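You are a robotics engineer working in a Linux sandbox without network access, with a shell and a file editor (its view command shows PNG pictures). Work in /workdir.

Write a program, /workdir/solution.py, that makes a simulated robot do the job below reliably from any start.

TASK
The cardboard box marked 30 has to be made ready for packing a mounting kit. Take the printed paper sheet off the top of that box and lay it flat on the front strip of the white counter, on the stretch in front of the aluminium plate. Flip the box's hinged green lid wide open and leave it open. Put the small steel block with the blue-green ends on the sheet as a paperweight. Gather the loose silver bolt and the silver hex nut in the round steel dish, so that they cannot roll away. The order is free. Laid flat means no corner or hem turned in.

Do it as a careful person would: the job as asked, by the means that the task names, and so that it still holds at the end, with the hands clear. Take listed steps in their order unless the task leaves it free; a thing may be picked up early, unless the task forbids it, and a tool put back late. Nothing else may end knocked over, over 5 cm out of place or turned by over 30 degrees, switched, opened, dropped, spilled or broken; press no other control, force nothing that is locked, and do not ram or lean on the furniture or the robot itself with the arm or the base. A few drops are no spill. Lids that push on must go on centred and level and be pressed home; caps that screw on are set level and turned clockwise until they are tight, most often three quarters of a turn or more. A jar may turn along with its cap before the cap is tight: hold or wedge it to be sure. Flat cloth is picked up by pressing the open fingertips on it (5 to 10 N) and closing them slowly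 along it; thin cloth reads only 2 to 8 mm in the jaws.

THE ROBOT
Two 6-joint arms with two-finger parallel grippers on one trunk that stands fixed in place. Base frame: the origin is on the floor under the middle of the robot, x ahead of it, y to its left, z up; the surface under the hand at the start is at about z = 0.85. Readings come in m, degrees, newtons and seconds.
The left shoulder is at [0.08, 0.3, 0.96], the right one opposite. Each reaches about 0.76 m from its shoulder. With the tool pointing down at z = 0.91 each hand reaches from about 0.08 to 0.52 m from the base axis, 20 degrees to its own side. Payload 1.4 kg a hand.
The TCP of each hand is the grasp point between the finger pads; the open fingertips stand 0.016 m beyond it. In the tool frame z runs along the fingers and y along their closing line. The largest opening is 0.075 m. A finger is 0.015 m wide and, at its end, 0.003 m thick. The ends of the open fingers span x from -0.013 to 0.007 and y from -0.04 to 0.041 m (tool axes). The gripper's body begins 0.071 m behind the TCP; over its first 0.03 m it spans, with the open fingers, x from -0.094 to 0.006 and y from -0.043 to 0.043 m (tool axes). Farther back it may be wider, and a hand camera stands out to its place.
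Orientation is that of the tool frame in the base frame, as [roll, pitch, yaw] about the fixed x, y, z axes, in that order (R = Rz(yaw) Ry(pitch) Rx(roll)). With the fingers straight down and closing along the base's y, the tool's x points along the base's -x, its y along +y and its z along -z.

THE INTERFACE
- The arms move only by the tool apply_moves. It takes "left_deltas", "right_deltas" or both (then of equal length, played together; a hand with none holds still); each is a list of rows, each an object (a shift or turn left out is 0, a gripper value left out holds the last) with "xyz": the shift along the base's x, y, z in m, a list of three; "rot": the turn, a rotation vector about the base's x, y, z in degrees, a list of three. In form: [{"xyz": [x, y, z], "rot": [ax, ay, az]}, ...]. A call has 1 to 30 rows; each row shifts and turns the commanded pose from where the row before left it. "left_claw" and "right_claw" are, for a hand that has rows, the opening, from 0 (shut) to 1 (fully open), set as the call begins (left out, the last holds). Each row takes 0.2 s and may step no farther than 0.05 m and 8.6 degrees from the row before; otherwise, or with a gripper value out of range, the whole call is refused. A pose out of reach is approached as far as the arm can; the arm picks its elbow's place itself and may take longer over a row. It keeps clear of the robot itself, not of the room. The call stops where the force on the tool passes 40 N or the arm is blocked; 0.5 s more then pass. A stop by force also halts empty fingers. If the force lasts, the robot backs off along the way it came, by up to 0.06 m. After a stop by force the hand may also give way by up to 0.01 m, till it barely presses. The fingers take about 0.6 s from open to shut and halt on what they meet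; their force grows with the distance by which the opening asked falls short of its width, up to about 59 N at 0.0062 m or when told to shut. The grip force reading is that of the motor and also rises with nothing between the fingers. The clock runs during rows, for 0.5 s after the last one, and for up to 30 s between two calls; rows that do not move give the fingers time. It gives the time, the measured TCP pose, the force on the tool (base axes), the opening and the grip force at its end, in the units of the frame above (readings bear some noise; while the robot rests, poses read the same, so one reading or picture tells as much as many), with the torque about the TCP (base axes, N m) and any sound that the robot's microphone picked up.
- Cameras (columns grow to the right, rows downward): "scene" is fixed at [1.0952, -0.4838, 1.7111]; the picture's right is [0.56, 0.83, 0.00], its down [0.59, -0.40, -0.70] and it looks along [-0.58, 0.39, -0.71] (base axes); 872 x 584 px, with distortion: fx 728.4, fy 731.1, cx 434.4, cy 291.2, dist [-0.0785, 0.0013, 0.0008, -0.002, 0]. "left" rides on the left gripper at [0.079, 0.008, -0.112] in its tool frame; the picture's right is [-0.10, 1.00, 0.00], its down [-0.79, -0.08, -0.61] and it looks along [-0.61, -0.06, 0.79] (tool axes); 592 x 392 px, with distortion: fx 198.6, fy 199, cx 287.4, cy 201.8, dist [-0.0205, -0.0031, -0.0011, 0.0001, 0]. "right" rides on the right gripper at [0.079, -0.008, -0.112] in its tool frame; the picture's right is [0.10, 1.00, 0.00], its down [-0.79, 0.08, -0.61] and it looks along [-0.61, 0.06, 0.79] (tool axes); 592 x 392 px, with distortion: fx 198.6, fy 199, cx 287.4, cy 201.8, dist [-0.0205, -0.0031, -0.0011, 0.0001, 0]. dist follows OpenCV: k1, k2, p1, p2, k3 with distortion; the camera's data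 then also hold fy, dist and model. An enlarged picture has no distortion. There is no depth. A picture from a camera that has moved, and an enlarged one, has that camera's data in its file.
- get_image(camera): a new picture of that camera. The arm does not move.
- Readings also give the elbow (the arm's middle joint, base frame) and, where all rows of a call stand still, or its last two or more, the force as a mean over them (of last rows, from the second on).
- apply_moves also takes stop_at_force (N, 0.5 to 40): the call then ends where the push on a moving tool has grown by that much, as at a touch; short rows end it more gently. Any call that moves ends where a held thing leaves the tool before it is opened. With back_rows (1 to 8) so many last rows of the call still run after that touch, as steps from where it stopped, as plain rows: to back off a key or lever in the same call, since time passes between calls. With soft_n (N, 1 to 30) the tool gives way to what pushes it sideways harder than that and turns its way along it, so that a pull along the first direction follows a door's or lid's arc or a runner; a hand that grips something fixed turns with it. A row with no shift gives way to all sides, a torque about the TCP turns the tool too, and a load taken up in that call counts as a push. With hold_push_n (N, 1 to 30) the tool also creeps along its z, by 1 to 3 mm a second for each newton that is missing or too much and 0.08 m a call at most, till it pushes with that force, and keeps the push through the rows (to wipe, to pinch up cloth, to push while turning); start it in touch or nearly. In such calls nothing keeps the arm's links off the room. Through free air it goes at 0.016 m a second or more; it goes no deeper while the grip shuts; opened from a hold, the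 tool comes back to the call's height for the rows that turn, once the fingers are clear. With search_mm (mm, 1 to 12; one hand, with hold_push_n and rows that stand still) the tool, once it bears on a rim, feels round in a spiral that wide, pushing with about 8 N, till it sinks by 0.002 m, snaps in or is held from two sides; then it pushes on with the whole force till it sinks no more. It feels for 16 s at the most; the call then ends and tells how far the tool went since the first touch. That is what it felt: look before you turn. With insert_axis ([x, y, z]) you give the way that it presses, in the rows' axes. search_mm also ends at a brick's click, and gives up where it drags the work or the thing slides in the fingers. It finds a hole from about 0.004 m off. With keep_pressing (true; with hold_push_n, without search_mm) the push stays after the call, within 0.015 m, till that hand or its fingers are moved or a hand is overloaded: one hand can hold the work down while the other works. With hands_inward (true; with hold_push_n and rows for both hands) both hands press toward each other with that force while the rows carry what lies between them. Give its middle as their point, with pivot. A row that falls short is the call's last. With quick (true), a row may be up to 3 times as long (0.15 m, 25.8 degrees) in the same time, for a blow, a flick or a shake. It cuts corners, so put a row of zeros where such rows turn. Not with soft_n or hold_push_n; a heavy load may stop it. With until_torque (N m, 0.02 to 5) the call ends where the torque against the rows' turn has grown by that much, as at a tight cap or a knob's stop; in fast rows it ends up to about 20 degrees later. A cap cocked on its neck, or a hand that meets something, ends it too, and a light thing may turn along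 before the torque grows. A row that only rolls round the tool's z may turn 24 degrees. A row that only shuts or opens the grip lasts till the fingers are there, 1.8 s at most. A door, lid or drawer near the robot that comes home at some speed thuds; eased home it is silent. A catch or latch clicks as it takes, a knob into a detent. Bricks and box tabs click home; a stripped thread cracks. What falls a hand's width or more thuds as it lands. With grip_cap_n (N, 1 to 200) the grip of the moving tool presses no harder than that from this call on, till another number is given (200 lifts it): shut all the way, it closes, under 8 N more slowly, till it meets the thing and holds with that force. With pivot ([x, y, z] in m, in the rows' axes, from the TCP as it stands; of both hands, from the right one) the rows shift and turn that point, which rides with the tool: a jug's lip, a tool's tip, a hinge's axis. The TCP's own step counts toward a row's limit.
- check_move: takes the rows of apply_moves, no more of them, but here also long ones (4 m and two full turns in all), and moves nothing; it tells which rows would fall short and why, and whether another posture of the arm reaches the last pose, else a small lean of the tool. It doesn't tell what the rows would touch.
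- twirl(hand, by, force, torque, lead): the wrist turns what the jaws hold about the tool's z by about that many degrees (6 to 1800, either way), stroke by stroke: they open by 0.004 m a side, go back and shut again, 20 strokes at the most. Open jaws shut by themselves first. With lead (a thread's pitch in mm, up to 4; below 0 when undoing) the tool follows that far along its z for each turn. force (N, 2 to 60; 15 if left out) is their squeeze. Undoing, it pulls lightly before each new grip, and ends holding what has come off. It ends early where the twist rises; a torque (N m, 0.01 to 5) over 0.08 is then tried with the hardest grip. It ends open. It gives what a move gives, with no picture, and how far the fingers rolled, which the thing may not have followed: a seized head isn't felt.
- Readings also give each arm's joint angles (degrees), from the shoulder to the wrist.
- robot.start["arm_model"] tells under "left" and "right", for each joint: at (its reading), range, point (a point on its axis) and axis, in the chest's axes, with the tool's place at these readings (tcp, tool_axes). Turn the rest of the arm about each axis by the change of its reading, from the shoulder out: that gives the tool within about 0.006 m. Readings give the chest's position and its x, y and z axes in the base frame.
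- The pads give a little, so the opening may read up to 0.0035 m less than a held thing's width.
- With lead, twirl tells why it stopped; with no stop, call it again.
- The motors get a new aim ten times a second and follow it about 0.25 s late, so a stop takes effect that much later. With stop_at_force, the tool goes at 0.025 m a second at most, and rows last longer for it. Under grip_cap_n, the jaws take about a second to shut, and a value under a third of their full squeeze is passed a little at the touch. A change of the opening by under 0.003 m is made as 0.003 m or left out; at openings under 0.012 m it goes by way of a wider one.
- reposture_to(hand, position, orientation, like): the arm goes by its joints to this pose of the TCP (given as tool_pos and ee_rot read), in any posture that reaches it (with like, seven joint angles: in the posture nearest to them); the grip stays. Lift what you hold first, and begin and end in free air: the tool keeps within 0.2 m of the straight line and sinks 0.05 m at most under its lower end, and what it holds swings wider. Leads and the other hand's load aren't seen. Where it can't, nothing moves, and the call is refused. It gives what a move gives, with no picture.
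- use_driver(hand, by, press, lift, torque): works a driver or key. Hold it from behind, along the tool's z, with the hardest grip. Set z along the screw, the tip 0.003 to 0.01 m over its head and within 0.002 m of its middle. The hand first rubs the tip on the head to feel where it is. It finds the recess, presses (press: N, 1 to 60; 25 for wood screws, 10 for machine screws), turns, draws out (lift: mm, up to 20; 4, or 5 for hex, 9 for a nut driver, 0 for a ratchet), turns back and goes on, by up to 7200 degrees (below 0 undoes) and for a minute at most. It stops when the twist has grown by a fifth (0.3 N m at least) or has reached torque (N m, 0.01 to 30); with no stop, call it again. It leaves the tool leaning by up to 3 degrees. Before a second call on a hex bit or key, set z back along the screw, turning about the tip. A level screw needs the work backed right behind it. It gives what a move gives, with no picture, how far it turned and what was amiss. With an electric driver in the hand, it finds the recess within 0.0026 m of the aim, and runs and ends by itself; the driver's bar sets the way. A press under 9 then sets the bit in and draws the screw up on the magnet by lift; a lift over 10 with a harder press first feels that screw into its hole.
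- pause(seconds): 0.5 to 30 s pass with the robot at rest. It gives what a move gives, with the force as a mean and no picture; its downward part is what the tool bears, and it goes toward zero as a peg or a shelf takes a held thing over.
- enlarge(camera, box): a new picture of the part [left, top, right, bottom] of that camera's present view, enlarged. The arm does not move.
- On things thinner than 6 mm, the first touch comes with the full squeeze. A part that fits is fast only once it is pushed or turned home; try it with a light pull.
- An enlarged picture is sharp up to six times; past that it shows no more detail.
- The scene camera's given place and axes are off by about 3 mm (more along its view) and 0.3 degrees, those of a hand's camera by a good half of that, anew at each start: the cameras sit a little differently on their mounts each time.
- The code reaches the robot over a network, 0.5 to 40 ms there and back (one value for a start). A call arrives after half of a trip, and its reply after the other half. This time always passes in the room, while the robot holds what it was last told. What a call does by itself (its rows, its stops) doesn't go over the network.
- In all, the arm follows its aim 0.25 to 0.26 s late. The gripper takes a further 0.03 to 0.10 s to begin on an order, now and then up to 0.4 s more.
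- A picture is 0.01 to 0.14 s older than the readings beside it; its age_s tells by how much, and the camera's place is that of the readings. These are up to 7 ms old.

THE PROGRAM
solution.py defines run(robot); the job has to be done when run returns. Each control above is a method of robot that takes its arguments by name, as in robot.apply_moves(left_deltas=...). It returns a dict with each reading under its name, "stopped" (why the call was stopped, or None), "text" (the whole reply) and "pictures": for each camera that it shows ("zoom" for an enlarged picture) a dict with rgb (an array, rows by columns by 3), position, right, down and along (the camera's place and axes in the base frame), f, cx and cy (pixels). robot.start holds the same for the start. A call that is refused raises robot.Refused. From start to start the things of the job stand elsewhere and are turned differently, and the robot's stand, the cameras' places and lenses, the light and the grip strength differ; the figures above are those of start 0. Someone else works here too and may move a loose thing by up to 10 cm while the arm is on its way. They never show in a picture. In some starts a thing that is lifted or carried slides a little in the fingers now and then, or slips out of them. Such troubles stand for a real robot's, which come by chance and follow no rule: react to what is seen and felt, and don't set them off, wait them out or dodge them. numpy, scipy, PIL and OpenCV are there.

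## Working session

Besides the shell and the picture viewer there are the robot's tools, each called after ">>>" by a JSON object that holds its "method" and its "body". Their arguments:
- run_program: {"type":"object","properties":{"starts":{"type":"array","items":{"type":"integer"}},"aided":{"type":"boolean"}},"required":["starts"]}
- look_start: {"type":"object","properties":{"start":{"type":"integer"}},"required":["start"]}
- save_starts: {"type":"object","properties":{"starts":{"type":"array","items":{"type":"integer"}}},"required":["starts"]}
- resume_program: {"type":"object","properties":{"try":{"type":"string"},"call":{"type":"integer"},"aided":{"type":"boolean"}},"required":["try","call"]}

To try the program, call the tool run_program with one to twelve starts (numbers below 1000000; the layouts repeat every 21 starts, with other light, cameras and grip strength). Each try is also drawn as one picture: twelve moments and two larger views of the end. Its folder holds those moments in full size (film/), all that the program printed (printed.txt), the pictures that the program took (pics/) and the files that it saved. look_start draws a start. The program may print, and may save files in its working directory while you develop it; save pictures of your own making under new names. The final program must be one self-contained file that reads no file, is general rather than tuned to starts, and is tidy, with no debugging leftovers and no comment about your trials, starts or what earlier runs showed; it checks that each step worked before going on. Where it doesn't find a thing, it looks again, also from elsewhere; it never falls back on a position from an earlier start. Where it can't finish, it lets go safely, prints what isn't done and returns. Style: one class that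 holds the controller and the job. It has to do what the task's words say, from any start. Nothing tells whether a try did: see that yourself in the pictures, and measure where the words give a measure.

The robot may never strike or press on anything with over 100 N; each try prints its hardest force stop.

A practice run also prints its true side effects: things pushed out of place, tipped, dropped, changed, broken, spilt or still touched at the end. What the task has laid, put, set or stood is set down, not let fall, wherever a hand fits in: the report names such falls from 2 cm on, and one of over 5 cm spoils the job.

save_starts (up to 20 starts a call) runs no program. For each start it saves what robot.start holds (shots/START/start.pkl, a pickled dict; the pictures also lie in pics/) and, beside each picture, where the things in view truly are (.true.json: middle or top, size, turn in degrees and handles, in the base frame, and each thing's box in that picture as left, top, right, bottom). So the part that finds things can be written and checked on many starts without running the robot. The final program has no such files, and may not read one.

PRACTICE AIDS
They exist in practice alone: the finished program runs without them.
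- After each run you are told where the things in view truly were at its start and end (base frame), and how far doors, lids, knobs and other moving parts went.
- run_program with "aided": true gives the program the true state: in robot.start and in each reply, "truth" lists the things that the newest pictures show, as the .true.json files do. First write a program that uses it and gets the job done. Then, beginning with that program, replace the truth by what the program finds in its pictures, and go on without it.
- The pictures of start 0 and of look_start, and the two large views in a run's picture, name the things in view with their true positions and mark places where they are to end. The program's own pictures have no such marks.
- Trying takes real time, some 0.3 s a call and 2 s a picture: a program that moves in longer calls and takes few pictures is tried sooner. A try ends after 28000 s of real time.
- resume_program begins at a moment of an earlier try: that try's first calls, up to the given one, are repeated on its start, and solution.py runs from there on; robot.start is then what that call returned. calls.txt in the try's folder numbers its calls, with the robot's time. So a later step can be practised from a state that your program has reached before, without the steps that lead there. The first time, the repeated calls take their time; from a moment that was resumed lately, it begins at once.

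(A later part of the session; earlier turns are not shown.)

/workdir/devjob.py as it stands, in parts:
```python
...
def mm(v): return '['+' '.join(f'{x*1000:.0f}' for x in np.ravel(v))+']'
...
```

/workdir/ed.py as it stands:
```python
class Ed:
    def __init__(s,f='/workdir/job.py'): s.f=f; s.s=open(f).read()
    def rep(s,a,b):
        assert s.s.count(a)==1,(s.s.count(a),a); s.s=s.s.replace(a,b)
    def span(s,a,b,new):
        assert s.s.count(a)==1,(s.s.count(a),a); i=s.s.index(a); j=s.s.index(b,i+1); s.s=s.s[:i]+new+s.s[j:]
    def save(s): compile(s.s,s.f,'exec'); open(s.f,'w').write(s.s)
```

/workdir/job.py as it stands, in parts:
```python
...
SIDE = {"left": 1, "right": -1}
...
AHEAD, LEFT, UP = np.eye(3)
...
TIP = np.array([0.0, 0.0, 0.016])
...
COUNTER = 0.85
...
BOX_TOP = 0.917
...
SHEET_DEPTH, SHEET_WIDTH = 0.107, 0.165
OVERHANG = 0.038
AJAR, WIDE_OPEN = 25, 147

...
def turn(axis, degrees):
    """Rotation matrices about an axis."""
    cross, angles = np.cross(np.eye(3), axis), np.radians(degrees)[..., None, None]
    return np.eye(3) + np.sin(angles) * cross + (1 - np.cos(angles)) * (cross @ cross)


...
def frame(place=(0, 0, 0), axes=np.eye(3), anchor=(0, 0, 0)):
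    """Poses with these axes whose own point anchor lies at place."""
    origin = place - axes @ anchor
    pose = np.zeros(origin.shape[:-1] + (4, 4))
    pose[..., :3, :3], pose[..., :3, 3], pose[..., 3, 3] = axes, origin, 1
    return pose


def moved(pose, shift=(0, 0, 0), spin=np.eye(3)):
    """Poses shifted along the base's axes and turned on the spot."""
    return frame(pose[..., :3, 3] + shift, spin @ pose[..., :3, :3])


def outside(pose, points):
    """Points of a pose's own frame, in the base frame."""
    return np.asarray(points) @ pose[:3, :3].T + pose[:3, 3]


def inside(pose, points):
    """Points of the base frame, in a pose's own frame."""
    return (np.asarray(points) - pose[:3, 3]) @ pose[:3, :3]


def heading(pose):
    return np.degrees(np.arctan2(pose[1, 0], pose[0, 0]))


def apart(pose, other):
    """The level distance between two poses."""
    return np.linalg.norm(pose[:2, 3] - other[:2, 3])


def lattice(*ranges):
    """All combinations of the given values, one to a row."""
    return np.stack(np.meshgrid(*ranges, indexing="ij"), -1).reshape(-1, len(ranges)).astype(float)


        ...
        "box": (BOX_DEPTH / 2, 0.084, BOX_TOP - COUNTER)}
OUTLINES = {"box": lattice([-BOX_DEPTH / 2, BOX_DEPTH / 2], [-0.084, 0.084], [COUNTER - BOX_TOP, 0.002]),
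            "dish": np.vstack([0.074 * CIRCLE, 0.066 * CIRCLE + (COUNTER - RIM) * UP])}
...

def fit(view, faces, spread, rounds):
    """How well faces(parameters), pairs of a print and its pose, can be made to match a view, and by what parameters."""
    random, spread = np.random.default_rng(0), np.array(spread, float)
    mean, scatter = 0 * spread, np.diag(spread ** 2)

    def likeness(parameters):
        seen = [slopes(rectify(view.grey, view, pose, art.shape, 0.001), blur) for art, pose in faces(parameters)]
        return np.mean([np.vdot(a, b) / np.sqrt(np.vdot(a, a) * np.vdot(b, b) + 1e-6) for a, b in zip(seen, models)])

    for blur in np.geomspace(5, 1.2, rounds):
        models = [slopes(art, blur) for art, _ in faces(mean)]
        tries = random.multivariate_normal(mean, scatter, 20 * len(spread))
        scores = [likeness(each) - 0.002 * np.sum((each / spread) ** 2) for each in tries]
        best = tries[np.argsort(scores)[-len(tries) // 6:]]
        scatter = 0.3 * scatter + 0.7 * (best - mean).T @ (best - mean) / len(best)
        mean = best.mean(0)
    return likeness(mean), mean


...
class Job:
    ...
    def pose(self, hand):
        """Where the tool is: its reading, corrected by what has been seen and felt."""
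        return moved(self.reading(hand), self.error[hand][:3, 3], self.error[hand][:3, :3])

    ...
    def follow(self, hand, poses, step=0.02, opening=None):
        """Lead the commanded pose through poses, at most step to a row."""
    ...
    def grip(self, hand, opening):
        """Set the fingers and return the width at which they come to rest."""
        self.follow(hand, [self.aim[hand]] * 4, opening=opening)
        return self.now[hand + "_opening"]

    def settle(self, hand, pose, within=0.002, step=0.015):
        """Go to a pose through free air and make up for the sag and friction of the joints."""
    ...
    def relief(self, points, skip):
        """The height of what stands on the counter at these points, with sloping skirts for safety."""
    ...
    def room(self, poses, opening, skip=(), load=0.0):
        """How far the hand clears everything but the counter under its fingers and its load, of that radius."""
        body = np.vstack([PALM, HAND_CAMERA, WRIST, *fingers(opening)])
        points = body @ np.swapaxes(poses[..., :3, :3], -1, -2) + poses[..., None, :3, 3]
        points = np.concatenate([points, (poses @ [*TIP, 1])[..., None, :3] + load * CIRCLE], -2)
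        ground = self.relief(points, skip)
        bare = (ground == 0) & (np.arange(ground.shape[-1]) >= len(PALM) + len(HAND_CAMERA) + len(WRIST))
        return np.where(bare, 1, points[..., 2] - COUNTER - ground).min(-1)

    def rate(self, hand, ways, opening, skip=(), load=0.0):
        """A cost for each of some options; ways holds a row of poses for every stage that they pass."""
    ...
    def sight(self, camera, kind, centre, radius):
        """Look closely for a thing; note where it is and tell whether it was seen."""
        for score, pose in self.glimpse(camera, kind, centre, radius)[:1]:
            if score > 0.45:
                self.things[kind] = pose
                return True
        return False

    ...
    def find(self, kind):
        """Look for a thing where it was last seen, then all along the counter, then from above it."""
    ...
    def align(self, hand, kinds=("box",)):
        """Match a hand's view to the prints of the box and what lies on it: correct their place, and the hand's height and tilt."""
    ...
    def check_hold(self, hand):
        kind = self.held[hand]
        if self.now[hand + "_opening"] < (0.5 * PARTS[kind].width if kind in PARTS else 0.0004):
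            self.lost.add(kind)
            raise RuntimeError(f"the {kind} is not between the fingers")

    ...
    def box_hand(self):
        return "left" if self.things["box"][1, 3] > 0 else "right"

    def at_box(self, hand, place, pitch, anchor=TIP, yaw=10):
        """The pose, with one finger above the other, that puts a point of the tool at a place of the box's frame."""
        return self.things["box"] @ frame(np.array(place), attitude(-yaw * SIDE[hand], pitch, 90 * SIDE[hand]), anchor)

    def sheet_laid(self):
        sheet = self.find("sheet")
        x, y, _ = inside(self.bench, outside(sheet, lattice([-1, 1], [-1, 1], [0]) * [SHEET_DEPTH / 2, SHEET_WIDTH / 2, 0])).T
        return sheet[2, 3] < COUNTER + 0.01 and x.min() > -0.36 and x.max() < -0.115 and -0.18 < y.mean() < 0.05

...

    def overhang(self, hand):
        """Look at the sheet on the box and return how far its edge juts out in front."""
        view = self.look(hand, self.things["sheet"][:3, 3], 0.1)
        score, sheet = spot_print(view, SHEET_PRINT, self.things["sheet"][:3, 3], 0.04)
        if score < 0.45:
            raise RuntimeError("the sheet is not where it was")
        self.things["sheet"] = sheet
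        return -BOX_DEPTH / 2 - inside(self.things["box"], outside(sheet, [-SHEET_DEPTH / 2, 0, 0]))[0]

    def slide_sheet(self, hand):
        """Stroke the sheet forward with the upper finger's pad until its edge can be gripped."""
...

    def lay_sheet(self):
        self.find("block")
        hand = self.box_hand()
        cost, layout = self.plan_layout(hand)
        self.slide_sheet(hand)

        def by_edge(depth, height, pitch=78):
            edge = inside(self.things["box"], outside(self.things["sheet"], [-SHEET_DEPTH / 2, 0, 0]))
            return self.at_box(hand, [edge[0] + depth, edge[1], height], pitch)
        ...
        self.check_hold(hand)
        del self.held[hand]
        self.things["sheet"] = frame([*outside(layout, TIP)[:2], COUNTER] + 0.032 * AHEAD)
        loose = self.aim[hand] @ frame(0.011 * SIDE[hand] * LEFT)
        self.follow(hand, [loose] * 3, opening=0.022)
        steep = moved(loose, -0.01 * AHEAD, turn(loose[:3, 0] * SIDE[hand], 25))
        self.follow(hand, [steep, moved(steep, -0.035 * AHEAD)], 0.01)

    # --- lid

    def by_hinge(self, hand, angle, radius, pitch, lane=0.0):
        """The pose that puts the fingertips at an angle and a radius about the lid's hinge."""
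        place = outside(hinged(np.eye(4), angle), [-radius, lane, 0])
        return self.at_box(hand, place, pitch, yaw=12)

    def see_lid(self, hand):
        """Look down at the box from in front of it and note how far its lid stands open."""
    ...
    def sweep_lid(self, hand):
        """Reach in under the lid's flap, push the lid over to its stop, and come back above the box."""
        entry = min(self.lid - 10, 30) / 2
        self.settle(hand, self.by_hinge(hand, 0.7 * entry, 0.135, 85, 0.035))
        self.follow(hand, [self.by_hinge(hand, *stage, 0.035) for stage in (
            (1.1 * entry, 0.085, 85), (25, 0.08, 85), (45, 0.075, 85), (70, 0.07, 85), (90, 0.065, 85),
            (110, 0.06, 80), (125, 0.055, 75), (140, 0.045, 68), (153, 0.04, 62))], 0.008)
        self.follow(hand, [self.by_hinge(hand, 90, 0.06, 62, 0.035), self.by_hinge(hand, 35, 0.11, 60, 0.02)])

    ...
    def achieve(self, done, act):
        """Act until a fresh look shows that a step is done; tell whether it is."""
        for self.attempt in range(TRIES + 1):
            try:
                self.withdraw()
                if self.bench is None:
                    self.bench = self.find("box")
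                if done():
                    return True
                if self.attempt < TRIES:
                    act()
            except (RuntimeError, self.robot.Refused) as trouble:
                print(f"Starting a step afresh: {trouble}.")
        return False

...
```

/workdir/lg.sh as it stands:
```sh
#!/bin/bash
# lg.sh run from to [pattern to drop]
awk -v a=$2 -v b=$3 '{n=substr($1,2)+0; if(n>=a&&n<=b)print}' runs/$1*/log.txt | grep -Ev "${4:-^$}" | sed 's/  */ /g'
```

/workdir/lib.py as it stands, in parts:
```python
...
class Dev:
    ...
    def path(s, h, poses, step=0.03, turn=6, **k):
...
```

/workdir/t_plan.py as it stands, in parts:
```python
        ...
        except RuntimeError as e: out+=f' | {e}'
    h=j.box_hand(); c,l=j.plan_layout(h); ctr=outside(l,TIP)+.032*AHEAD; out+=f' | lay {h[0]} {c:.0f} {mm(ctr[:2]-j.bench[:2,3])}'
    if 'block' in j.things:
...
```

View /workdir/tmp/a.png

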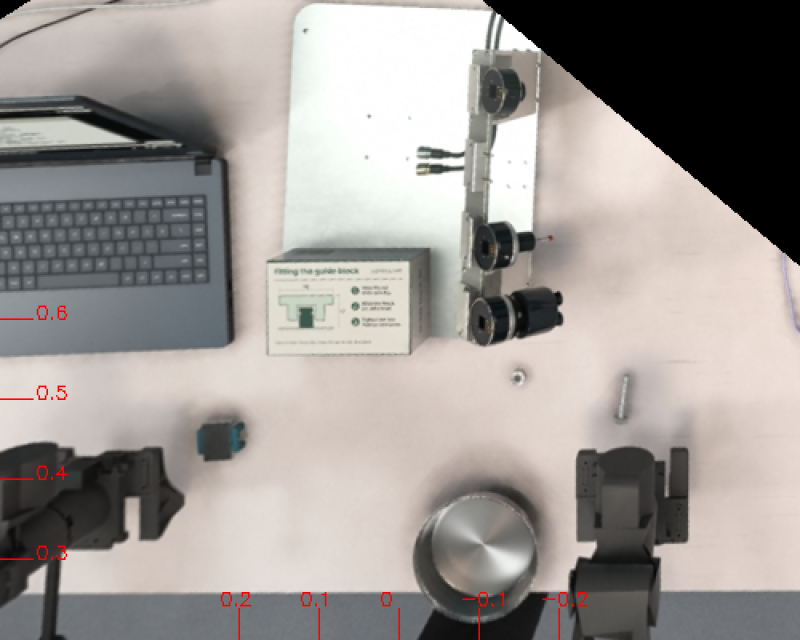

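```bash
cd /workdir && python - <<'E'
from ed import Ed
e=Ed()
e.rep('''OVERHANG = 0.038
''','''OVERHANG, BITE = 0.038, 0.02
# The part of the counter's front strip that lies before the plate: least and greatest x and y, from the box's first place.
STRETCH = np.array([[-0.365, -0.215], [-0.115, 0.1]])
''')
e.rep('''OUTLINES = {"box"''','''SHEET_CORNERS = lattice([-SHEET_DEPTH / 2, SHEET_DEPTH / 2], [-SHEET_WIDTH / 2, SHEET_WIDTH / 2], [0])
OUTLINES = {"box"''')
e.span('    def sheet_laid(self):','    def overhang(self, hand):','''    def jut(self, sheets):
        """How far sheets at these poses stick out of the stretch in front of the plate, ahead or behind and to a side."""
        corners = inside(self.bench, spread(sheets, SHEET_CORNERS))[..., :2]
        return np.maximum(STRETCH[0] - corners, corners - STRETCH[1]).max(-2)

    def sheet_laid(self):
        sheet = self.find("sheet")
        return sheet[2, 3] < COUNTER + 0.01 and np.all(self.jut(sheet) < [0.004, 0.045])

    def sheet_places(self, yaws):
        """Poses for the sheet on the counter, and a cost for each: low where it is free and well in front of the plate."""
        x, y, yaw = lattice(np.arange(-0.3, -0.175, 0.01), np.arange(-0.15, 0.051, 0.01), yaws).T
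        sheets = self.bench @ frame(np.column_stack([x, y, 0 * x + COUNTER - BOX_TOP]), turn(UP, yaw))
        covered = spread(sheets, lattice(np.linspace(-0.06, 0.12, 16), np.linspace(-0.088, 0.088, 16), [0]))
        crowded = self.relief(covered, ["box"]).max(1)
        return sheets, (20000 * crowded + np.maximum(0, self.jut(sheets) + [0.018, 0.012]) @ [4000, 1000]
                        + 150 * np.hypot(x + 0.22, y + 0.025))

    def plan_layout(self, hand):
        """The cost, the tool's pose and the sheet's pose for laying the sheet down, held as it now lies on the box."""
        skew = heading(self.things["sheet"]) - heading(self.things["box"])
        sheets, costs = self.sheet_places(skew + np.arange(-14, 15, 7))
        plans = []
        for index in np.argsort(costs)[:150]:
            spin = heading(sheets[index]) - heading(self.things["sheet"])
            for pitch, height, bend in ((55, 0.02, 0), (47, 0.028, 4)):
                axes = turn(UP, spin) @ self.at_box(hand, [0, 0, 0], pitch)[:3, :3]
                tips = outside(sheets[index], [BITE - SHEET_DEPTH / 2, 0, height])
                plans.append((costs[index] + bend + 0.15 * abs(spin), frame(tips, axes, TIP), sheets[index]))
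        costs, poses, sheets = map(np.array, zip(*plans))
        costs += self.rate(hand, [poses, moved(poses, -0.04 * AHEAD)], 0.02)
        return costs.min(), poses[costs.argmin()], sheets[costs.argmin()]

''')
e.rep('''def inside(pose, points):''','''def spread(poses, points):
    """The same points of many poses' own frames, in the base frame."""
    return points @ np.swapaxes(poses[..., :3, :3], -1, -2) + poses[..., None, :3, 3]


def inside(pose, points):''')
e.rep('''        points = body @ np.swapaxes(poses[..., :3, :3], -1, -2) + poses[..., None, :3, 3]
        points = np.concatenate([points, (poses''','''        points = np.concatenate([spread(poses, body), (poses''')
e.rep('def fit(view, faces, spread, rounds):','def fit(view, faces, doubt, rounds):')
e.rep('''    random, spread = np.random.default_rng(0), np.array(spread, float)
    mean, scatter = 0 * spread, np.diag(spread ** 2)''','''    random, doubt = np.random.default_rng(0), np.array(doubt, float)
    mean, scatter = 0 * doubt, np.diag(doubt ** 2)''')
e.rep('20 * len(spread)','20 * len(doubt)'); e.rep('(each / spread)','(each / doubt)')
e.span('    def lay_sheet(self):','    # --- lid','''    def grip_sheet(self, hand):
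        """Take the jutting edge of the sheet between the fingers and draw the sheet off the box."""
        def by_edge(depth, height, pitch=78):
            edge = inside(self.things["box"], outside(self.things["sheet"], [-SHEET_DEPTH / 2, 0, 0]))
            return self.at_box(hand, [edge[0] + depth, edge[1], height], pitch)

        self.follow(hand, [by_edge(-0.03, 0.02, 50), by_edge(-0.02, 0.0)])
        self.grip(hand, 0.036)
        before = self.things["box"]
        self.align(hand)
        self.things["sheet"] = self.things["box"] @ np.linalg.inv(before) @ self.things["sheet"]
        self.settle(hand, by_edge(-0.01, -0.002))
        lead = (self.aim[hand] - self.pose(hand))[:3, 3]
        self.follow(hand, [moved(by_edge(BITE, -0.002), lead)], 0.008)
        self.held[hand] = "sheet"
        self.grip(hand, 0)
        self.check_hold(hand)
        return [by_edge(0.01, 0.012), by_edge(-0.05, 0.008), by_edge(-0.09, -0.012, 68)]

    def lay_sheet(self):
        self.find("block")
        hand, seen = self.box_hand(), self.find("box")
        self.slide_sheet(hand)
        way_out = self.grip_sheet(hand)
        _, layout, self.things["sheet"] = self.plan_layout(hand)
        self.follow(hand, way_out, 0.01)
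        self.settle(hand, moved(layout, (self.things["box"] - seen)[:3, 3]), 0.005, 0.01)
        self.check_hold(hand)
        del self.held[hand]
        loose = self.aim[hand] @ frame(0.011 * SIDE[hand] * LEFT)
        self.follow(hand, [loose] * 3, opening=0.022)
        steep = moved(loose, -0.01 * AHEAD, turn(loose[:3, 0] * SIDE[hand], 25))
        self.follow(hand, [steep, moved(steep, -0.035 * AHEAD)], 0.01)

''')
e.rep('hand, seen = self.box_hand(), self.find("box")','hand, seen = self.box_hand(), self.things["box"]')
e.rep('(153, 0.04, 62)','(157, 0.04, 62)')
e.rep('''                    self.bench = self.find("box")
''','''                    self.bench = self.things["sheet"] = self.find("box")
''')
e.save()
e=Ed('t_plan.py')
e.rep("h=j.box_hand(); c,l=j.plan_layout(h); ctr=outside(l,TIP)+.032*AHEAD; out+=f' | lay {h[0]} {c:.0f} {mm(ctr[:2]-j.bench[:2,3])}'","h=j.box_hand(); j.things['sheet']=moved(j.things['sheet'],spin=turn(UP,10)); c,l,sh=j.plan_layout(h); ctr=sh[:3,3]; out+=f' | lay {h[0]} {c:.0f} {mm(ctr[:2]-j.bench[:2,3])} yaw{heading(sh):.0f} p{np.degrees(np.arccos(-l[2,2])):.0f} jut{mm(j.jut(sh))}'")
e.save()
E
python t_plan.py | cut -d'|' -f1,4,5
```

```text
0 box[645 45] dish[351 -146] | lay l 2 [-220 -10] yaw10 p55 jut[-38 -19] | block[428 288] l tilt0 1.5s
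3 box[645 45] dish[355 -207] | lay l 1 [-220 -30] yaw10 p55 jut[-38 -39] | block[376 217] l tilt10 1.3s
4 box[695 145] dish[411 -57] | lay l 1 [-220 -20] yaw10 p55 jut[-38 -29] | block[555 420] l tilt30 1.5s
5 box[695 195] dish[409 -150] | lay l 1 [-220 -30] yaw10 p55 jut[-38 -39] | block[385 465] l tilt5 1.8s
6 box[645 45] dish[337 -105] | lay l 16 [-200 10] yaw-4 p55 jut[-26 -4] | block[467 219] l tilt0 1.4s
7 box[645 45] dish[352 -192] | lay l 1 [-220 -30] yaw10 p55 jut[-38 -39] | block[402 396] l tilt0 1.5s
8 box[695 -105] dish[420 -460] | lay r 1 [-220 -30] yaw10 p55 jut[-38 -39] | block[513 135] l tilt40 1.4s
9 box[695 -105] dish[463 -477] | lay r 1 [-220 -30] yaw10 p55 jut[-38 -39] | block[369 196] l tilt40 1.4s
10 box[695 145] dish[407 -50] | lay l 2 [-220 -10] yaw10 p55 jut[-38 -19] | block[526 505] l tilt25 1.5s
11 box[695 145] dish[445 -226] | lay l 1 [-220 -30] yaw10 p55 jut[-38 -39] | block[479 453] l tilt10 1.7s
12 box[695 95] dish[419 -280] | lay l 1 [-220 -30] yaw10 p55 jut[-38 -39] | block[567 363] l tilt25 1.6s
14 box[645 45] dish[467 -303] | lay l 1 [-220 -30] yaw10 p55 jut[-38 -39] | block[490 172] l tilt0 1.6s
15 box[645 45] dish[383 -310] | lay l 1 [-220 -30] yaw10 p55 jut[-38 -39] | block[502 347] l tilt0 1.8s
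16 box[695 95] dish[458 -279] | lay l 1 [-220 -30] yaw10 p55 jut[-38 -39] | block[402 207] l tilt15 1.7s
18 box[695 95] dish[425 -202] | lay l 1 [-220 -30] yaw10 p55 jut[-38 -39] | block[401 213] l tilt15 1.4s
19 box[645 45] dish[453 -151] | lay l 1 [-220 -20] yaw10 p55 jut[-38 -29] | block[419 254] l tilt0 1.6s
```

```bash
cd /workdir && python - <<'E'
from ed import Ed
e=Ed()
e.rep('''        self.find("block")
        hand, seen''','''        self.find("block")
        if apart(self.things["sheet"], self.things["box"]) > 0.055:
            self.find("box")
        hand, seen''')
e.rep('''            raise RuntimeError("the sheet may still be on the lid")
''','''            raise RuntimeError("the sheet may still be on the lid")
        if self.lid < 5:
            self.sight("scene", "box", self.things["box"][:3, 3], 0.11)
''')
e.save()
E
cat > sm.py <<'E'
import sys,glob,re,os
for d in sorted(glob.glob(f'/workdir/runs/{sys.argv[1]}*')):
    if not os.path.exists(d+'/log.txt'): continue
    L=open(d+'/log.txt').read().splitlines(); o=[os.path.basename(d)]
    for l in L:
        w=l.split()
        if len(w)<2: continue
        if w[1]=='grasp': o.append(f'{w[0]} {w[2]}:{w[3][0]} t{w[8]}')
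        elif w[1]=='glimpse' and w[2]!='scene': o.append(w[5][1:] if w[5]!='|' else '-')
        elif w[1]=='overhang': o.append('oh'+w[2][1:-1]+'/'+w[4].split('.')[0])
        elif w[1]=='align': o.append('al'+w[3][1:])
        elif w[1]=='lid': o.append(f'lid{w[2]}({w[4][1:-1]})')
        elif w[1]=='Starting': o.append('!!'+w[0]+' '+' '.join(w[5:]))
        elif w[1]=='STEP': o.append(('' if w[3]=='True' else 'FAILED ')+'|')
    print(' '.join(o),L[-1].split()[-1] if 'STEP' in L[-1] else '')
E
python sm.py 023_start6
```

```text
023_start6 #12 bolt:r t10 .81 .79 .57 .59 | #48 nut:r t20 .81 .95 .96 .95 .51 .67 | al.74 oh-2/-0 oh9/7 oh25/8 oh35/10 al.59 | al.80 lid0(-0.0) al.76 al.73 lid48(47.1) al.73 lid165(157.0) | #187 block:l t0 .84 .86 .85 | real=762
```

>>> {"method": "run_program", "body": {"starts": [8,10,5,16], "aided": true}}

```text
start 8: the program ran to its end; ended at 481 s after 426 calls; force stops 0; side effects: none; picture: runs/024_start8/film.png
truly, at the start (base frame, m): printed paper sheet middle [0.695, -0.105, 0.918], its own corners [[0.641, -0.022, 0.918], [0.642, -0.187, 0.92], [0.749, -0.187, 0.918], [0.748, -0.022, 0.919]], 100% lying open; counter front strip top [0.455, -0.08, 0.85], turned -90.0 degrees; white cardboard box lid middle [0.691, -0.105, 0.916], turned to -0.0 degrees (shut 0.0, open 165.0); small sample block middle [0.52, 0.132, 0.859], turned -116.0 degrees; bolt middle [0.585, -0.433, 0.859], turned 29.0 degrees; parts dish top [0.42, -0.46, 0.864], turned 45.0 degrees; nut middle [0.494, -0.178, 0.854], turned -44.0 degrees; steel parts dish middle [0.42, -0.46, 0.871], turned 45.0 degrees; dark laptop menu key middle [0.712, 0.316, 0.868], slid to -0.0 (shut 0.0, open 0.002); dark laptop alt key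 middle [0.713, 0.298, 0.868], slid to -0.0 (shut 0.0, open 0.002); dark laptop fn key middle [0.712, 0.334, 0.868], slid to -0.0 (shut 0.0, open 0.002); dark laptop ctrl key middle [0.711, 0.354, 0.868], slid to -0.0 (shut 0.0, open 0.002); dark laptop network plug middle [0.705, 0.394, 0.86], turned 2.0 degrees; dark laptop space key middle [0.715, 0.238, 0.868], slid to -0.0 (shut 0.0, open 0.002); dark laptop Z key middle [0.731, 0.317, 0.868], slid to -0.0 (shut 0.0, open 0.002); dark laptop X key middle [0.732, 0.299, 0.868], slid to -0.0 (shut 0.0, open 0.002)
truly, at the end (base frame, m): printed paper sheet middle [0.482, -0.141, 0.85], its own corners [[0.418, -0.066, 0.85], [0.439, -0.23, 0.852], [0.545, -0.216, 0.85], [0.525, -0.053, 0.851]], 100% lying open; counter front strip top [0.455, -0.08, 0.85], turned -90.0 degrees; white cardboard box lid middle [0.697, -0.104, 0.916], turned to 0.0 degrees (shut 0.0, open 165.0); small sample block middle [0.52, 0.132, 0.859], turned -116.0 degrees; bolt middle [0.585, -0.433, 0.859], turned 29.0 degrees; parts dish top [0.42, -0.46, 0.864], turned 45.0 degrees; nut middle [0.42, -0.46, 0.868], turned -99.0 degrees; large guide block middle [0.701, -0.104, 0.876], turned -88.0 degrees; white cardboard box middle [0.701, -0.104, 0.886], turned -90.0 degrees; dark laptop right key middle [0.721, 0.088, 0.868], slid to -0.0 (shut 0.0, open 0.002); suction tool middle [0.72, -0.342, 1.026], turned 87.0 degrees; dark laptop end key middle [0.74, 0.089, 0.868], slid to -0.0 (shut 0.0, open 0.002); dark laptop down key middle [0.72, 0.106, 0.868], slid to -0.0 (shut 0.0, open 0.002); dark laptop pgdn key middle [0.758, 0.089, 0.868], slid to -0.0 (shut 0.0, open 0.002); dark laptop up key middle [0.72, 0.124, 0.868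], slid to -0.0 (shut 0.0, open 0.002); brass round connector middle [0.849, -0.195, 0.863], turned 1.0 degrees
truly, parts that move: white cardboard box lid turns from 0 (shut) to 165 (open) degrees: -0 at the start, -0 to -0 on the way, 0 at the end; dark laptop menu key slides from 0 (shut) to 2 (open) mm: -0 at the start, -0 to -0 on the way, -0 at the end; dark laptop alt key slides from 0 (shut) to 2 (open) mm: -0 at the start, -0 to -0 on the way, -0 at the end; dark laptop fn key slides from 0 (shut) to 2 (open) mm: -0 at the start, -0 to -0 on the way, -0 at the end; dark laptop ctrl key slides from 0 (shut) to 2 (open) mm: -0 at the start, -0 to -0 on the way, -0 at the end; dark laptop space key slides from 0 (shut) to 2 (open) mm: -0 at the start, -0 to -0 on the way, -0 at the end; dark laptop Z key slides from 0 (shut) to 2 (open) mm: -0 at the start, -0 to -0 on the way, -0 at the end; dark laptop X key slides from 0 (shut) to 2 (open) mm: -0 at the start, -0 to -0 on the way, -0 at the end
#84 Starting a step afresh: the fingers do not come down round the bolt.
#162 Starting a step afresh: the fingers do not come down round the bolt.
#240 Starting a step afresh: the fingers do not come down round the bolt.
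#244 STEP bolt False t=271 real=433
#426 Starting a step afresh: the fingertips did not catch the lid.
dev abort

start 10: the program ran to its end; ended at 292 s after 215 calls; force stops 0; side effects: none; picture: runs/024_start10/film.png
truly, at the start (base frame, m): printed paper sheet middle [0.695, 0.145, 0.918], its own corners [[0.641, 0.228, 0.918], [0.642, 0.063, 0.92], [0.749, 0.063, 0.918], [0.748, 0.228, 0.919]], 100% lying open; counter front strip top [0.455, 0.17, 0.85], turned -90.0 degrees; white cardboard box lid middle [0.691, 0.145, 0.916], turned to -0.0 degrees (shut 0.0, open 165.0); small sample block middle [0.531, 0.505, 0.859], turned -89.0 degrees; bolt middle [0.59, -0.051, 0.859], turned -47.0 degrees; parts dish top [0.407, -0.05, 0.864], turned -70.0 degrees; nut middle [0.497, 0.126, 0.854], turned -106.0 degrees; steel parts dish middle [0.407, -0.05, 0.871], turned -70.0 degrees; grey laptop network plug middle [0.645, -0.427, 0.862], turned 1.0 degrees; grey laptop ctrl key middle [0.672, -0.462, 0.873], slid to -0.0 (shut 0.0, open 0.002); dark laptop right key middle [0.721, 0.338, 0.868], slid to -0.0 (shut 0.0, open 0.002); dark laptop down key middle [0.72, 0.356, 0.868], slid to -0.0 (shut 0.0, open 0.002); grey laptop fn key middle [0.672, -0.482, 0.873], slid to -0.0 (shut 0.0, open 0.002); dark laptop up key middle [0.72, 0.374, 0.868], slid to -0.0 (shut 0.0, open 0.002); demo flyer middle [0.435, -0.63, 0.85], its own corners [[0.35, -0.727, 0.85], [0.498, -0.742, 0.85], [0.52, -0.533, 0.85], [0.372, -0.518, 0.85]], 100% lying open; dark laptop left key middle [0.719, 0.392, 0.868], slid to -0.0 (shut 0.0, open 0.002)
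truly, at the end (base frame, m): printed paper sheet middle [0.49, 0.113, 0.85], its own corners [[0.434, 0.194, 0.85], [0.439, 0.029, 0.852], [0.546, 0.032, 0.85], [0.541, 0.197, 0.851]], 100% lying open; counter front strip top [0.455, 0.17, 0.85], turned -90.0 degrees; white cardboard box lid middle [0.819, 0.154, 0.935], turned to 165.0 degrees (shut 0.0, open 165.0); small sample block middle [0.491, 0.131, 0.86], turned -130.0 degrees; bolt middle [0.409, -0.051, 0.873], turned -42.0 degrees; parts dish top [0.407, -0.05, 0.864], turned -70.0 degrees; nut middle [0.426, -0.035, 0.868], turned -98.0 degrees; demo flyer middle [0.435, -0.63, 0.85], its own corners [[0.35, -0.727, 0.85], [0.498, -0.742, 0.85], [0.52, -0.533, 0.85], [0.372, -0.518, 0.85]], 100% lying open; steel parts dish middle [0.407, -0.05, 0.871], turned -70.0 degrees; grey laptop network plug middle [0.645, -0.427, 0.862], turned 1.0 degrees; grey laptop ctrl key middle [0.672, -0.462, 0.873], slid to -0.0 (shut 0.0, open 0.002); grey laptop fn key middle [0.672, -0.482, 0.873], slid to -0.0 (shut 0.0, open 0.002)
truly, parts that move: white cardboard box lid turns from 0 (shut) to 165 (open) degrees: -0 at the start, -0 to 165 on the way, 165 at the end; grey laptop ctrl key slides from 0 (shut) to 2 (open) mm: -0 at the start, -0 to -0 on the way, -0 at the end; dark laptop right key slides from 0 (shut) to 2 (open) mm: -0 at the start, -0 to -0 on the way, -0 at the end; dark laptop down key slides from 0 (shut) to 2 (open) mm: -0 at the start, -0 to -0 on the way, -0 at the end; grey laptop fn key slides from 0 (shut) to 2 (open) mm: -0 at the start, -0 to -0 on the way, -0 at the end; dark laptop up key slides from 0 (shut) to 2 (open) mm: -0 at the start, -0 to -0 on the way, -0 at the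 end; dark laptop left key slides from 0 (shut) to 2 (open) mm: -0 at the start, -0 to -0 on the way, -0 at the end; grey laptop shift key slides from 0 (shut) to 2 (open) mm: -0 at the start, -0 to -0 on the way, -0 at the end
#170 Starting a step afresh: the left hand was stopped (out of reach).

start 5: the program ran to its end; ended at 330 s after 257 calls; force stops 0; side effects: none; picture: runs/024_start5/film.png
truly, at the start (base frame, m): printed paper sheet middle [0.695, 0.195, 0.918], its own corners [[0.641, 0.278, 0.918], [0.642, 0.113, 0.92], [0.749, 0.113, 0.918], [0.748, 0.278, 0.919]], 100% lying open; counter front strip top [0.455, 0.22, 0.85], turned -90.0 degrees; white cardboard box lid middle [0.691, 0.195, 0.916], turned to -0.0 degrees (shut 0.0, open 165.0); small sample block middle [0.386, 0.466, 0.859], turned -134.0 degrees; bolt middle [0.551, -0.058, 0.859], turned -2.0 degrees; parts dish top [0.409, -0.15, 0.864], turned -153.0 degrees; nut middle [0.416, 0.101, 0.854], turned 49.0 degrees; steel parts dish middle [0.409, -0.15, 0.871], turned -153.0 degrees; grey laptop network plug middle [0.645, -0.377, 0.862], turned 1.0 degrees; demo flyer middle [0.435, -0.58, 0.85], its own corners [[0.35, -0.677, 0.85], [0.498, -0.692, 0.85], [0.52, -0.483, 0.85], [0.372, -0.468, 0.85]], 100% lying open; grey laptop ctrl key middle [0.672, -0.412, 0.873], slid to -0.0 (shut 0.0, open 0.002); grey laptop fn key middle [0.672, -0.432, 0.873], slid to -0.0 (shut 0.0, open 0.002); white cardboard box middle [0.696, 0.195, 0.886], turned -90.0 degrees; grey laptop menu key middle [0.673, -0.45, 0.873], slid to -0.0 (shut 0.0, open 0.002); right top drawer middle [0.539, -0.52, 0.708], slid to 0.0 (shut 0.0, open 0.42); grey laptop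 shift key middle [0.69, -0.421, 0.873], slid to -0.0 (shut 0.0, open 0.002)
truly, at the end (base frame, m): printed paper sheet middle [0.487, 0.158, 0.85], its own corners [[0.455, 0.251, 0.85], [0.415, 0.091, 0.852], [0.518, 0.065, 0.85], [0.559, 0.225, 0.851]], 100% lying open; counter front strip top [0.455, 0.22, 0.85], turned -90.0 degrees; white cardboard box lid middle [0.821, 0.196, 0.935], turned to 165.0 degrees (shut 0.0, open 165.0); small sample block middle [0.488, 0.153, 0.86], turned 174.0 degrees; bolt middle [0.406, -0.152, 0.873], turned 3.0 degrees; parts dish top [0.409, -0.15, 0.864], turned -153.0 degrees; nut middle [0.398, -0.122, 0.868], turned 31.0 degrees; steel parts dish middle [0.409, -0.15, 0.871], turned -153.0 degrees; demo flyer middle [0.435, -0.58, 0.85], its own corners [[0.35, -0.677, 0.85], [0.498, -0.692, 0.85], [0.52, -0.483, 0.85], [0.372, -0.468, 0.85]], 100% lying open; grey laptop network plug middle [0.645, -0.377, 0.862], turned 1.0 degrees; grey laptop ctrl key middle [0.672, -0.412, 0.873], slid to -0.0 (shut 0.0, open 0.002); grey laptop fn key middle [0.672, -0.432, 0.873], slid to -0.0 (shut 0.0, open 0.002); grey laptop menu key middle [0.673, -0.45, 0.873], slid to -0.0 (shut 0.0, open 0.002); grey laptop alt key middle [0.673, -0.468, 0.873], slid to -0.0 (shut 0.0, open 0.002)
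truly, parts that move: white cardboard box lid turns from 0 (shut) to 165 (open) degrees: -0 at the start, -0 to 165 on the way, 165 at the end; grey laptop ctrl key slides from 0 (shut) to 2 (open) mm: -0 at the start, -0 to -0 on the way, -0 at the end; grey laptop fn key slides from 0 (shut) to 2 (open) mm: -0 at the start, -0 to -0 on the way, -0 at the end; grey laptop menu key slides from 0 (shut) to 2 (open) mm: -0 at the start, -0 to -0 on the way, -0 at the end; right top drawer slides from 0 (shut) to 420 (open) mm: 0 at the start, 0 to 0 on the way, 0 at the end; grey laptop shift key slides from 0 (shut) to 2 (open) mm: -0 at the start, -0 to -0 on the way, -0 at the end; grey laptop alt key slides from 0 (shut) to 2 (open) mm: -0 at the start, -0 to -0 on the way, -0 at the end; grey laptop Z key slides from 0 (shut) to 2 (open) mm: -0 at the start, -0 to -0 on the way, -0 at the end
#65 Starting a step afresh: the nut is not where it was.

start 16: the program ran to its end; ended at 402 s after 393 calls; force stops 0; side effects: none; picture: runs/024_start16/film.png
truly, at the start (base frame, m): printed paper sheet middle [0.695, 0.095, 0.918], its own corners [[0.641, 0.178, 0.918], [0.642, 0.013, 0.92], [0.749, 0.013, 0.918], [0.748, 0.178, 0.919]], 100% lying open; counter front strip top [0.455, 0.12, 0.85], turned -90.0 degrees; white cardboard box lid middle [0.691, 0.095, 0.916], turned to -0.0 degrees (shut 0.0, open 165.0); small sample block middle [0.404, 0.205, 0.859], turned 131.0 degrees; bolt middle [0.572, -0.017, 0.859], turned -56.0 degrees; parts dish top [0.458, -0.279, 0.864], turned 105.0 degrees; nut middle [0.462, 0.057, 0.854], turned 0.0 degrees; steel parts dish middle [0.458, -0.279, 0.871], turned 105.0 degrees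; dark laptop down key middle [0.72, 0.306, 0.868], slid to -0.0 (shut 0.0, open 0.002); dark laptop up key middle [0.72, 0.324, 0.868], slid to -0.0 (shut 0.0, open 0.002); dark laptop right key middle [0.721, 0.288, 0.868], slid to -0.0 (shut 0.0, open 0.002); dark laptop left key middle [0.719, 0.342, 0.868], slid to -0.0 (shut 0.0, open 0.002); dark laptop ctrl key middle [0.718, 0.36, 0.868], slid to -0.0 (shut 0.0, open 0.002); dark laptop alt key middle [0.718, 0.377, 0.868], slid to -0.0 (shut 0.0, open 0.002); dark laptop shift key middle [0.738, 0.322, 0.868], slid to -0.0 (shut 0.0, open 0.002); dark laptop end key middle [0.74, 0.289, 0.868], slid to -0.0 (shut 0.0, open 0.002)
truly, at the end (base frame, m): printed paper sheet middle [0.483, -0.049, 0.85], its own corners [[0.422, 0.029, 0.85], [0.437, -0.136, 0.852], [0.543, -0.126, 0.85], [0.529, 0.038, 0.851]], 100% lying open; counter front strip top [0.455, 0.12, 0.85], turned -90.0 degrees; white cardboard box lid middle [0.691, 0.096, 0.916], turned to -0.0 degrees (shut 0.0, open 165.0); small sample block middle [0.404, 0.205, 0.859], turned 131.0 degrees; bolt middle [0.477, -0.273, 0.873], turned -79.0 degrees; parts dish top [0.458, -0.279, 0.864], turned 106.0 degrees; nut middle [0.462, 0.057, 0.854], turned 0.0 degrees; white cardboard box middle [0.695, 0.096, 0.886], turned -90.0 degrees; dark laptop right key middle [0.721, 0.288, 0.868], slid to -0.0 (shut 0.0, open 0.002); dark laptop end key middle [0.74, 0.289, 0.868], slid to -0.0 (shut 0.0, open 0.002); steel parts dish middle [0.458, -0.279, 0.871], turned 106.0 degrees; dark laptop down key middle [0.72, 0.306, 0.868], slid to -0.0 (shut 0.0, open 0.002); dark laptop pgdn key middle [0.758, 0.289, 0.868], slid to -0.0 (shut 0.0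, open 0.002); dark laptop up key middle [0.72, 0.324, 0.868], slid to -0.0 (shut 0.0, open 0.002); suction tool middle [0.72, -0.142, 1.026], turned 87.0 degrees; dark laptop shift key middle [0.738, 0.322, 0.868], slid to -0.0 (shut 0.0, open 0.002)
truly, parts that move: white cardboard box lid turns from 0 (shut) to 165 (open) degrees: -0 at the start, -0 to -0 on the way, -0 at the end; dark laptop down key slides from 0 (shut) to 2 (open) mm: -0 at the start, -0 to -0 on the way, -0 at the end; dark laptop up key slides from 0 (shut) to 2 (open) mm: -0 at the start, -0 to -0 on the way, -0 at the end; dark laptop right key slides from 0 (shut) to 2 (open) mm: -0 at the start, -0 to -0 on the way, -0 at the end; dark laptop left key slides from 0 (shut) to 2 (open) mm: -0 at the start, -0 to -0 on the way, -0 at the end; dark laptop ctrl key slides from 0 (shut) to 2 (open) mm: -0 at the start, -0 to -0 on the way, -0 at the end; dark laptop alt key slides from 0 (shut) to 2 (open) mm: -0 at the start, -0 to -0 on the way, -0 at the end; dark laptop shift key slides from 0 (shut) to 2 (open) mm: -0 at the start, -0 to -0 on the way, -0 at the end
#115 Starting a step afresh: the fingers do not come down round the nut.
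#185 Starting a step afresh: the fingers do not come down round the nut.
#255 Starting a step afresh: the fingers do not come down round the nut.
#259 STEP nut False t=246 real=394
#393 Starting a step afresh: the fingertips did not catch the lid.
dev abort
```

```bash
cd /workdir
python sm.py 024; ./lg.sh 024_start8 12 46 | sed 's/ rot.*op/ op/' | cut -c1-120
```

```text
024_start10 #14 bolt:r t31 .82 .81 .54 .51 | #51 nut:l t20 .84 .94 .63 | al.81 oh-3/-1 oh26/-2 oh39/-1 al.64 | al.81 lid0(-0.0) al.80 al.76 lid48(44.9) !!#170 the left hand was stopped (out of reach). al.77 lid165(165.0) | #181 block:l t25 .79 .56 .80 .68 | real=578
024_start16 #14 bolt:r t30 .76 .81 .57 | #49 nut:r t25 .80 .95 .87 .94 .89 .94 .82 .97 .82 .95 .80 .96 .85 .95 !!#115 the fingers do not come down round the nut. #119 nut:r t25 .82 .96 .90 .94 .84 .96 .82 .96 .83 .90 .79 .93 .87 .95 !!#185 the fingers do not come down round the nut. #189 nut:r t25 .87 .94 .84 .96 .87 .95 .83 .96 .84 .96 .87 .95 .82 .96 !!#255 the fingers do not come down round the nut. FAILED | al.76 oh-1/1 oh7/3 oh11/5 oh16/10 oh27/13 oh35/15 al.51 | al.80 lid0(-0.0) al.75 al.80 lid0(-0.0) !!#393 the fingertips did not catch the lid. 
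024_start5 #14 bolt:r t30 .73 .61 .69 .72 .69 .49 | #62 nut:r t30 - !!#65 the nut is not where it was. #73 nut:r t20 .77 .95 .54 | al.77 oh-2/-1 oh2/-11 oh17/-15 oh33/-23 al.60 | al.78 lid0(-0.0) al.76 al.73 lid48(46.6) al.72 lid165(165.0) | #224 block:l t10 .83 .75 | real=704
024_start8 #14 bolt:r t35 .68 .87 .64 .88 .67 .58 .71 .91 .67 .86 .68 .88 .66 .87 !!#84 the fingers do not come down round the bolt. #88 bolt:r t35 .68 .86 .68 .86 .68 .89 .67 .87 .66 .87 .66 .81 .67 .85 !!#162 the fingers do not come down round the bolt. #166 bolt:r t35 .68 .88 .67 .86 .69 .88 .90 .59 .68 .88 .65 .84 .70 .86 !!#240 the fingers do not come down round the bolt. FAILED | #251 nut:r t0 .95 .95 .57 .63 | al.81 oh-1/-0 oh0/2 oh7/5 oh25/7 oh31/8 oh34/8 al.47 | al.80 lid0(-0.0) al.71 al.78 lid0(0.0) !!#426 the fingertips did not catch the lid. 
#12 glimpse scene bolt 0.19 0.91 [595 -424 850] -150; 0.48 [719 -369 850] 65; 0.41 [481 -174 850] 5 | true ('[585 -433 8
#13 glimpse scene bolt 0.19 0.54 [709 424 850] 80; 0.47 [527 160 850] -30; 0.47 [512 121 850] -20 | true ('[585 -433 859
#14 glimpse scene bolt 0.015 0.91 [593 -425 850] -150 | true ('[585 -433 859]', 29.0)
#14 grasp bolt right [587 -429 866] tilt 35 lean 0 yaw -150
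#15 travel r aim [587 -429 936] at 585.7 -427.9 939.5 op 40.0 F [-13 5 -3]
#16 pick r aim [587 -429 905] at 586.9 -429.0 909.8 op 40.0 F [ 3 -1 2]
#17 glimpse right bolt 0.04 0.68 [592 -427 850] -150 | true ('[585 -433 859]', 29.0)
#18 pick r aim [586 -431 874] at 586.7 -430.8 880.9 op 40.0 F [ 6 -2 2]
#19 touch r aim [586 -431 870] at 586.9 -431.0 878.4 op 40.0 F [0 0 3]
#20 touch r aim [586 -431 866] at 587.6 -431.1 874.5 op 40.0 F [2 0 3]
#21 touch r aim [586 -431 862] at 586.6 -430.9 870.1 op 40.0 F [0 1 1]
#22 touch r aim [586 -431 858] at 587.7 -431.0 866.2 op 40.0 F [-1 0 1]
#23 touch r aim [586 -431 854] at 587.7 -431.3 864.5 op 40.0 F [-1 0 3]
#24 touch r aim [586 -431 850] at 587.8 -430.5 864.1 op 40.0 F [ 3 -1 5]
#25 touch r aim [586 -431 846] at 588.1 -429.8 864.0 op 40.0 F [ 3 -3 6]
#26 glimpse right bolt 0.04 0.87 [584 -431 850] -150 | true ('[585 -433 859]', 29.0)
#27 pick r aim [576 -436 905] at 576.3 -433.1 899.0 op 40.0 F [ 9 -3 0]
#28 glimpse right bolt 0.04 0.64 [596 -425 850] -155 | true ('[585 -433 859]', 29.0)
#29 pick r aim [587 -429 874] at 589.1 -431.0 883.6 op 40.0 F [ 3 -2 3]
#30 touch r aim [587 -429 870] at 588.4 -430.8 877.6 op 40.0 F [ 4 -2 1]
#31 touch r aim [587 -429 866] at 589.1 -430.6 875.5 op 40.0 F [0 0 2]
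#32 touch r aim [587 -429 862] at 588.2 -430.4 870.5 op 40.0 F [-7 2 1]
#33 touch r aim [587 -429 858] at 589.1 -430.8 867.5 op 40.0 F [1 0 2]
#34 touch r aim [587 -429 854] at 589.1 -431.0 865.9 op 40.0 F [-3 0 4]
#35 touch r aim [587 -429 850] at 589.2 -430.8 865.9 op 40.0 F [ 2 -1 6]
#36 glimpse right bolt 0.04 0.88 [584 -430 850] -150 | true ('[585 -433 859]', 29.0)
#37 pick r aim [576 -432 905] at 578.0 -431.6 899.3 op 40.0 F [ 7 -3 -1]
#38 glimpse right bolt 0.04 0.67 [594 -426 850] -155 | true ('[585 -433 859]', 29.0)
#39 pick r aim [586 -428 874] at 586.5 -429.1 882.3 op 40.0 F [ 2 -2 2]
#40 touch r aim [586 -428 870] at 586.8 -429.6 878.9 op 40.0 F [ 5 -2 2]
#41 touch r aim [586 -428 866] at 587.2 -429.1 875.5 op 40.0 F [ 2 -1 2]
#42 touch r aim [586 -428 862] at 586.9 -429.2 870.6 op 40.0 F [ 5 -3 1]
#43 touch r aim [586 -428 858] at 587.2 -429.0 866.9 op 40.0 F [ 0 -1 2]
#44 touch r aim [586 -428 854] at 587.4 -429.2 866.2 op 40.0 F [-1 0 4]
#45 touch r aim [586 -428 850] at 587.5 -428.9 866.0 op 40.0 F [ 3 -2 5]
#46 glimpse right bolt 0.04 0.58 [608 -417 850] -150 | true ('[585 -433 859]', 29.0)
```

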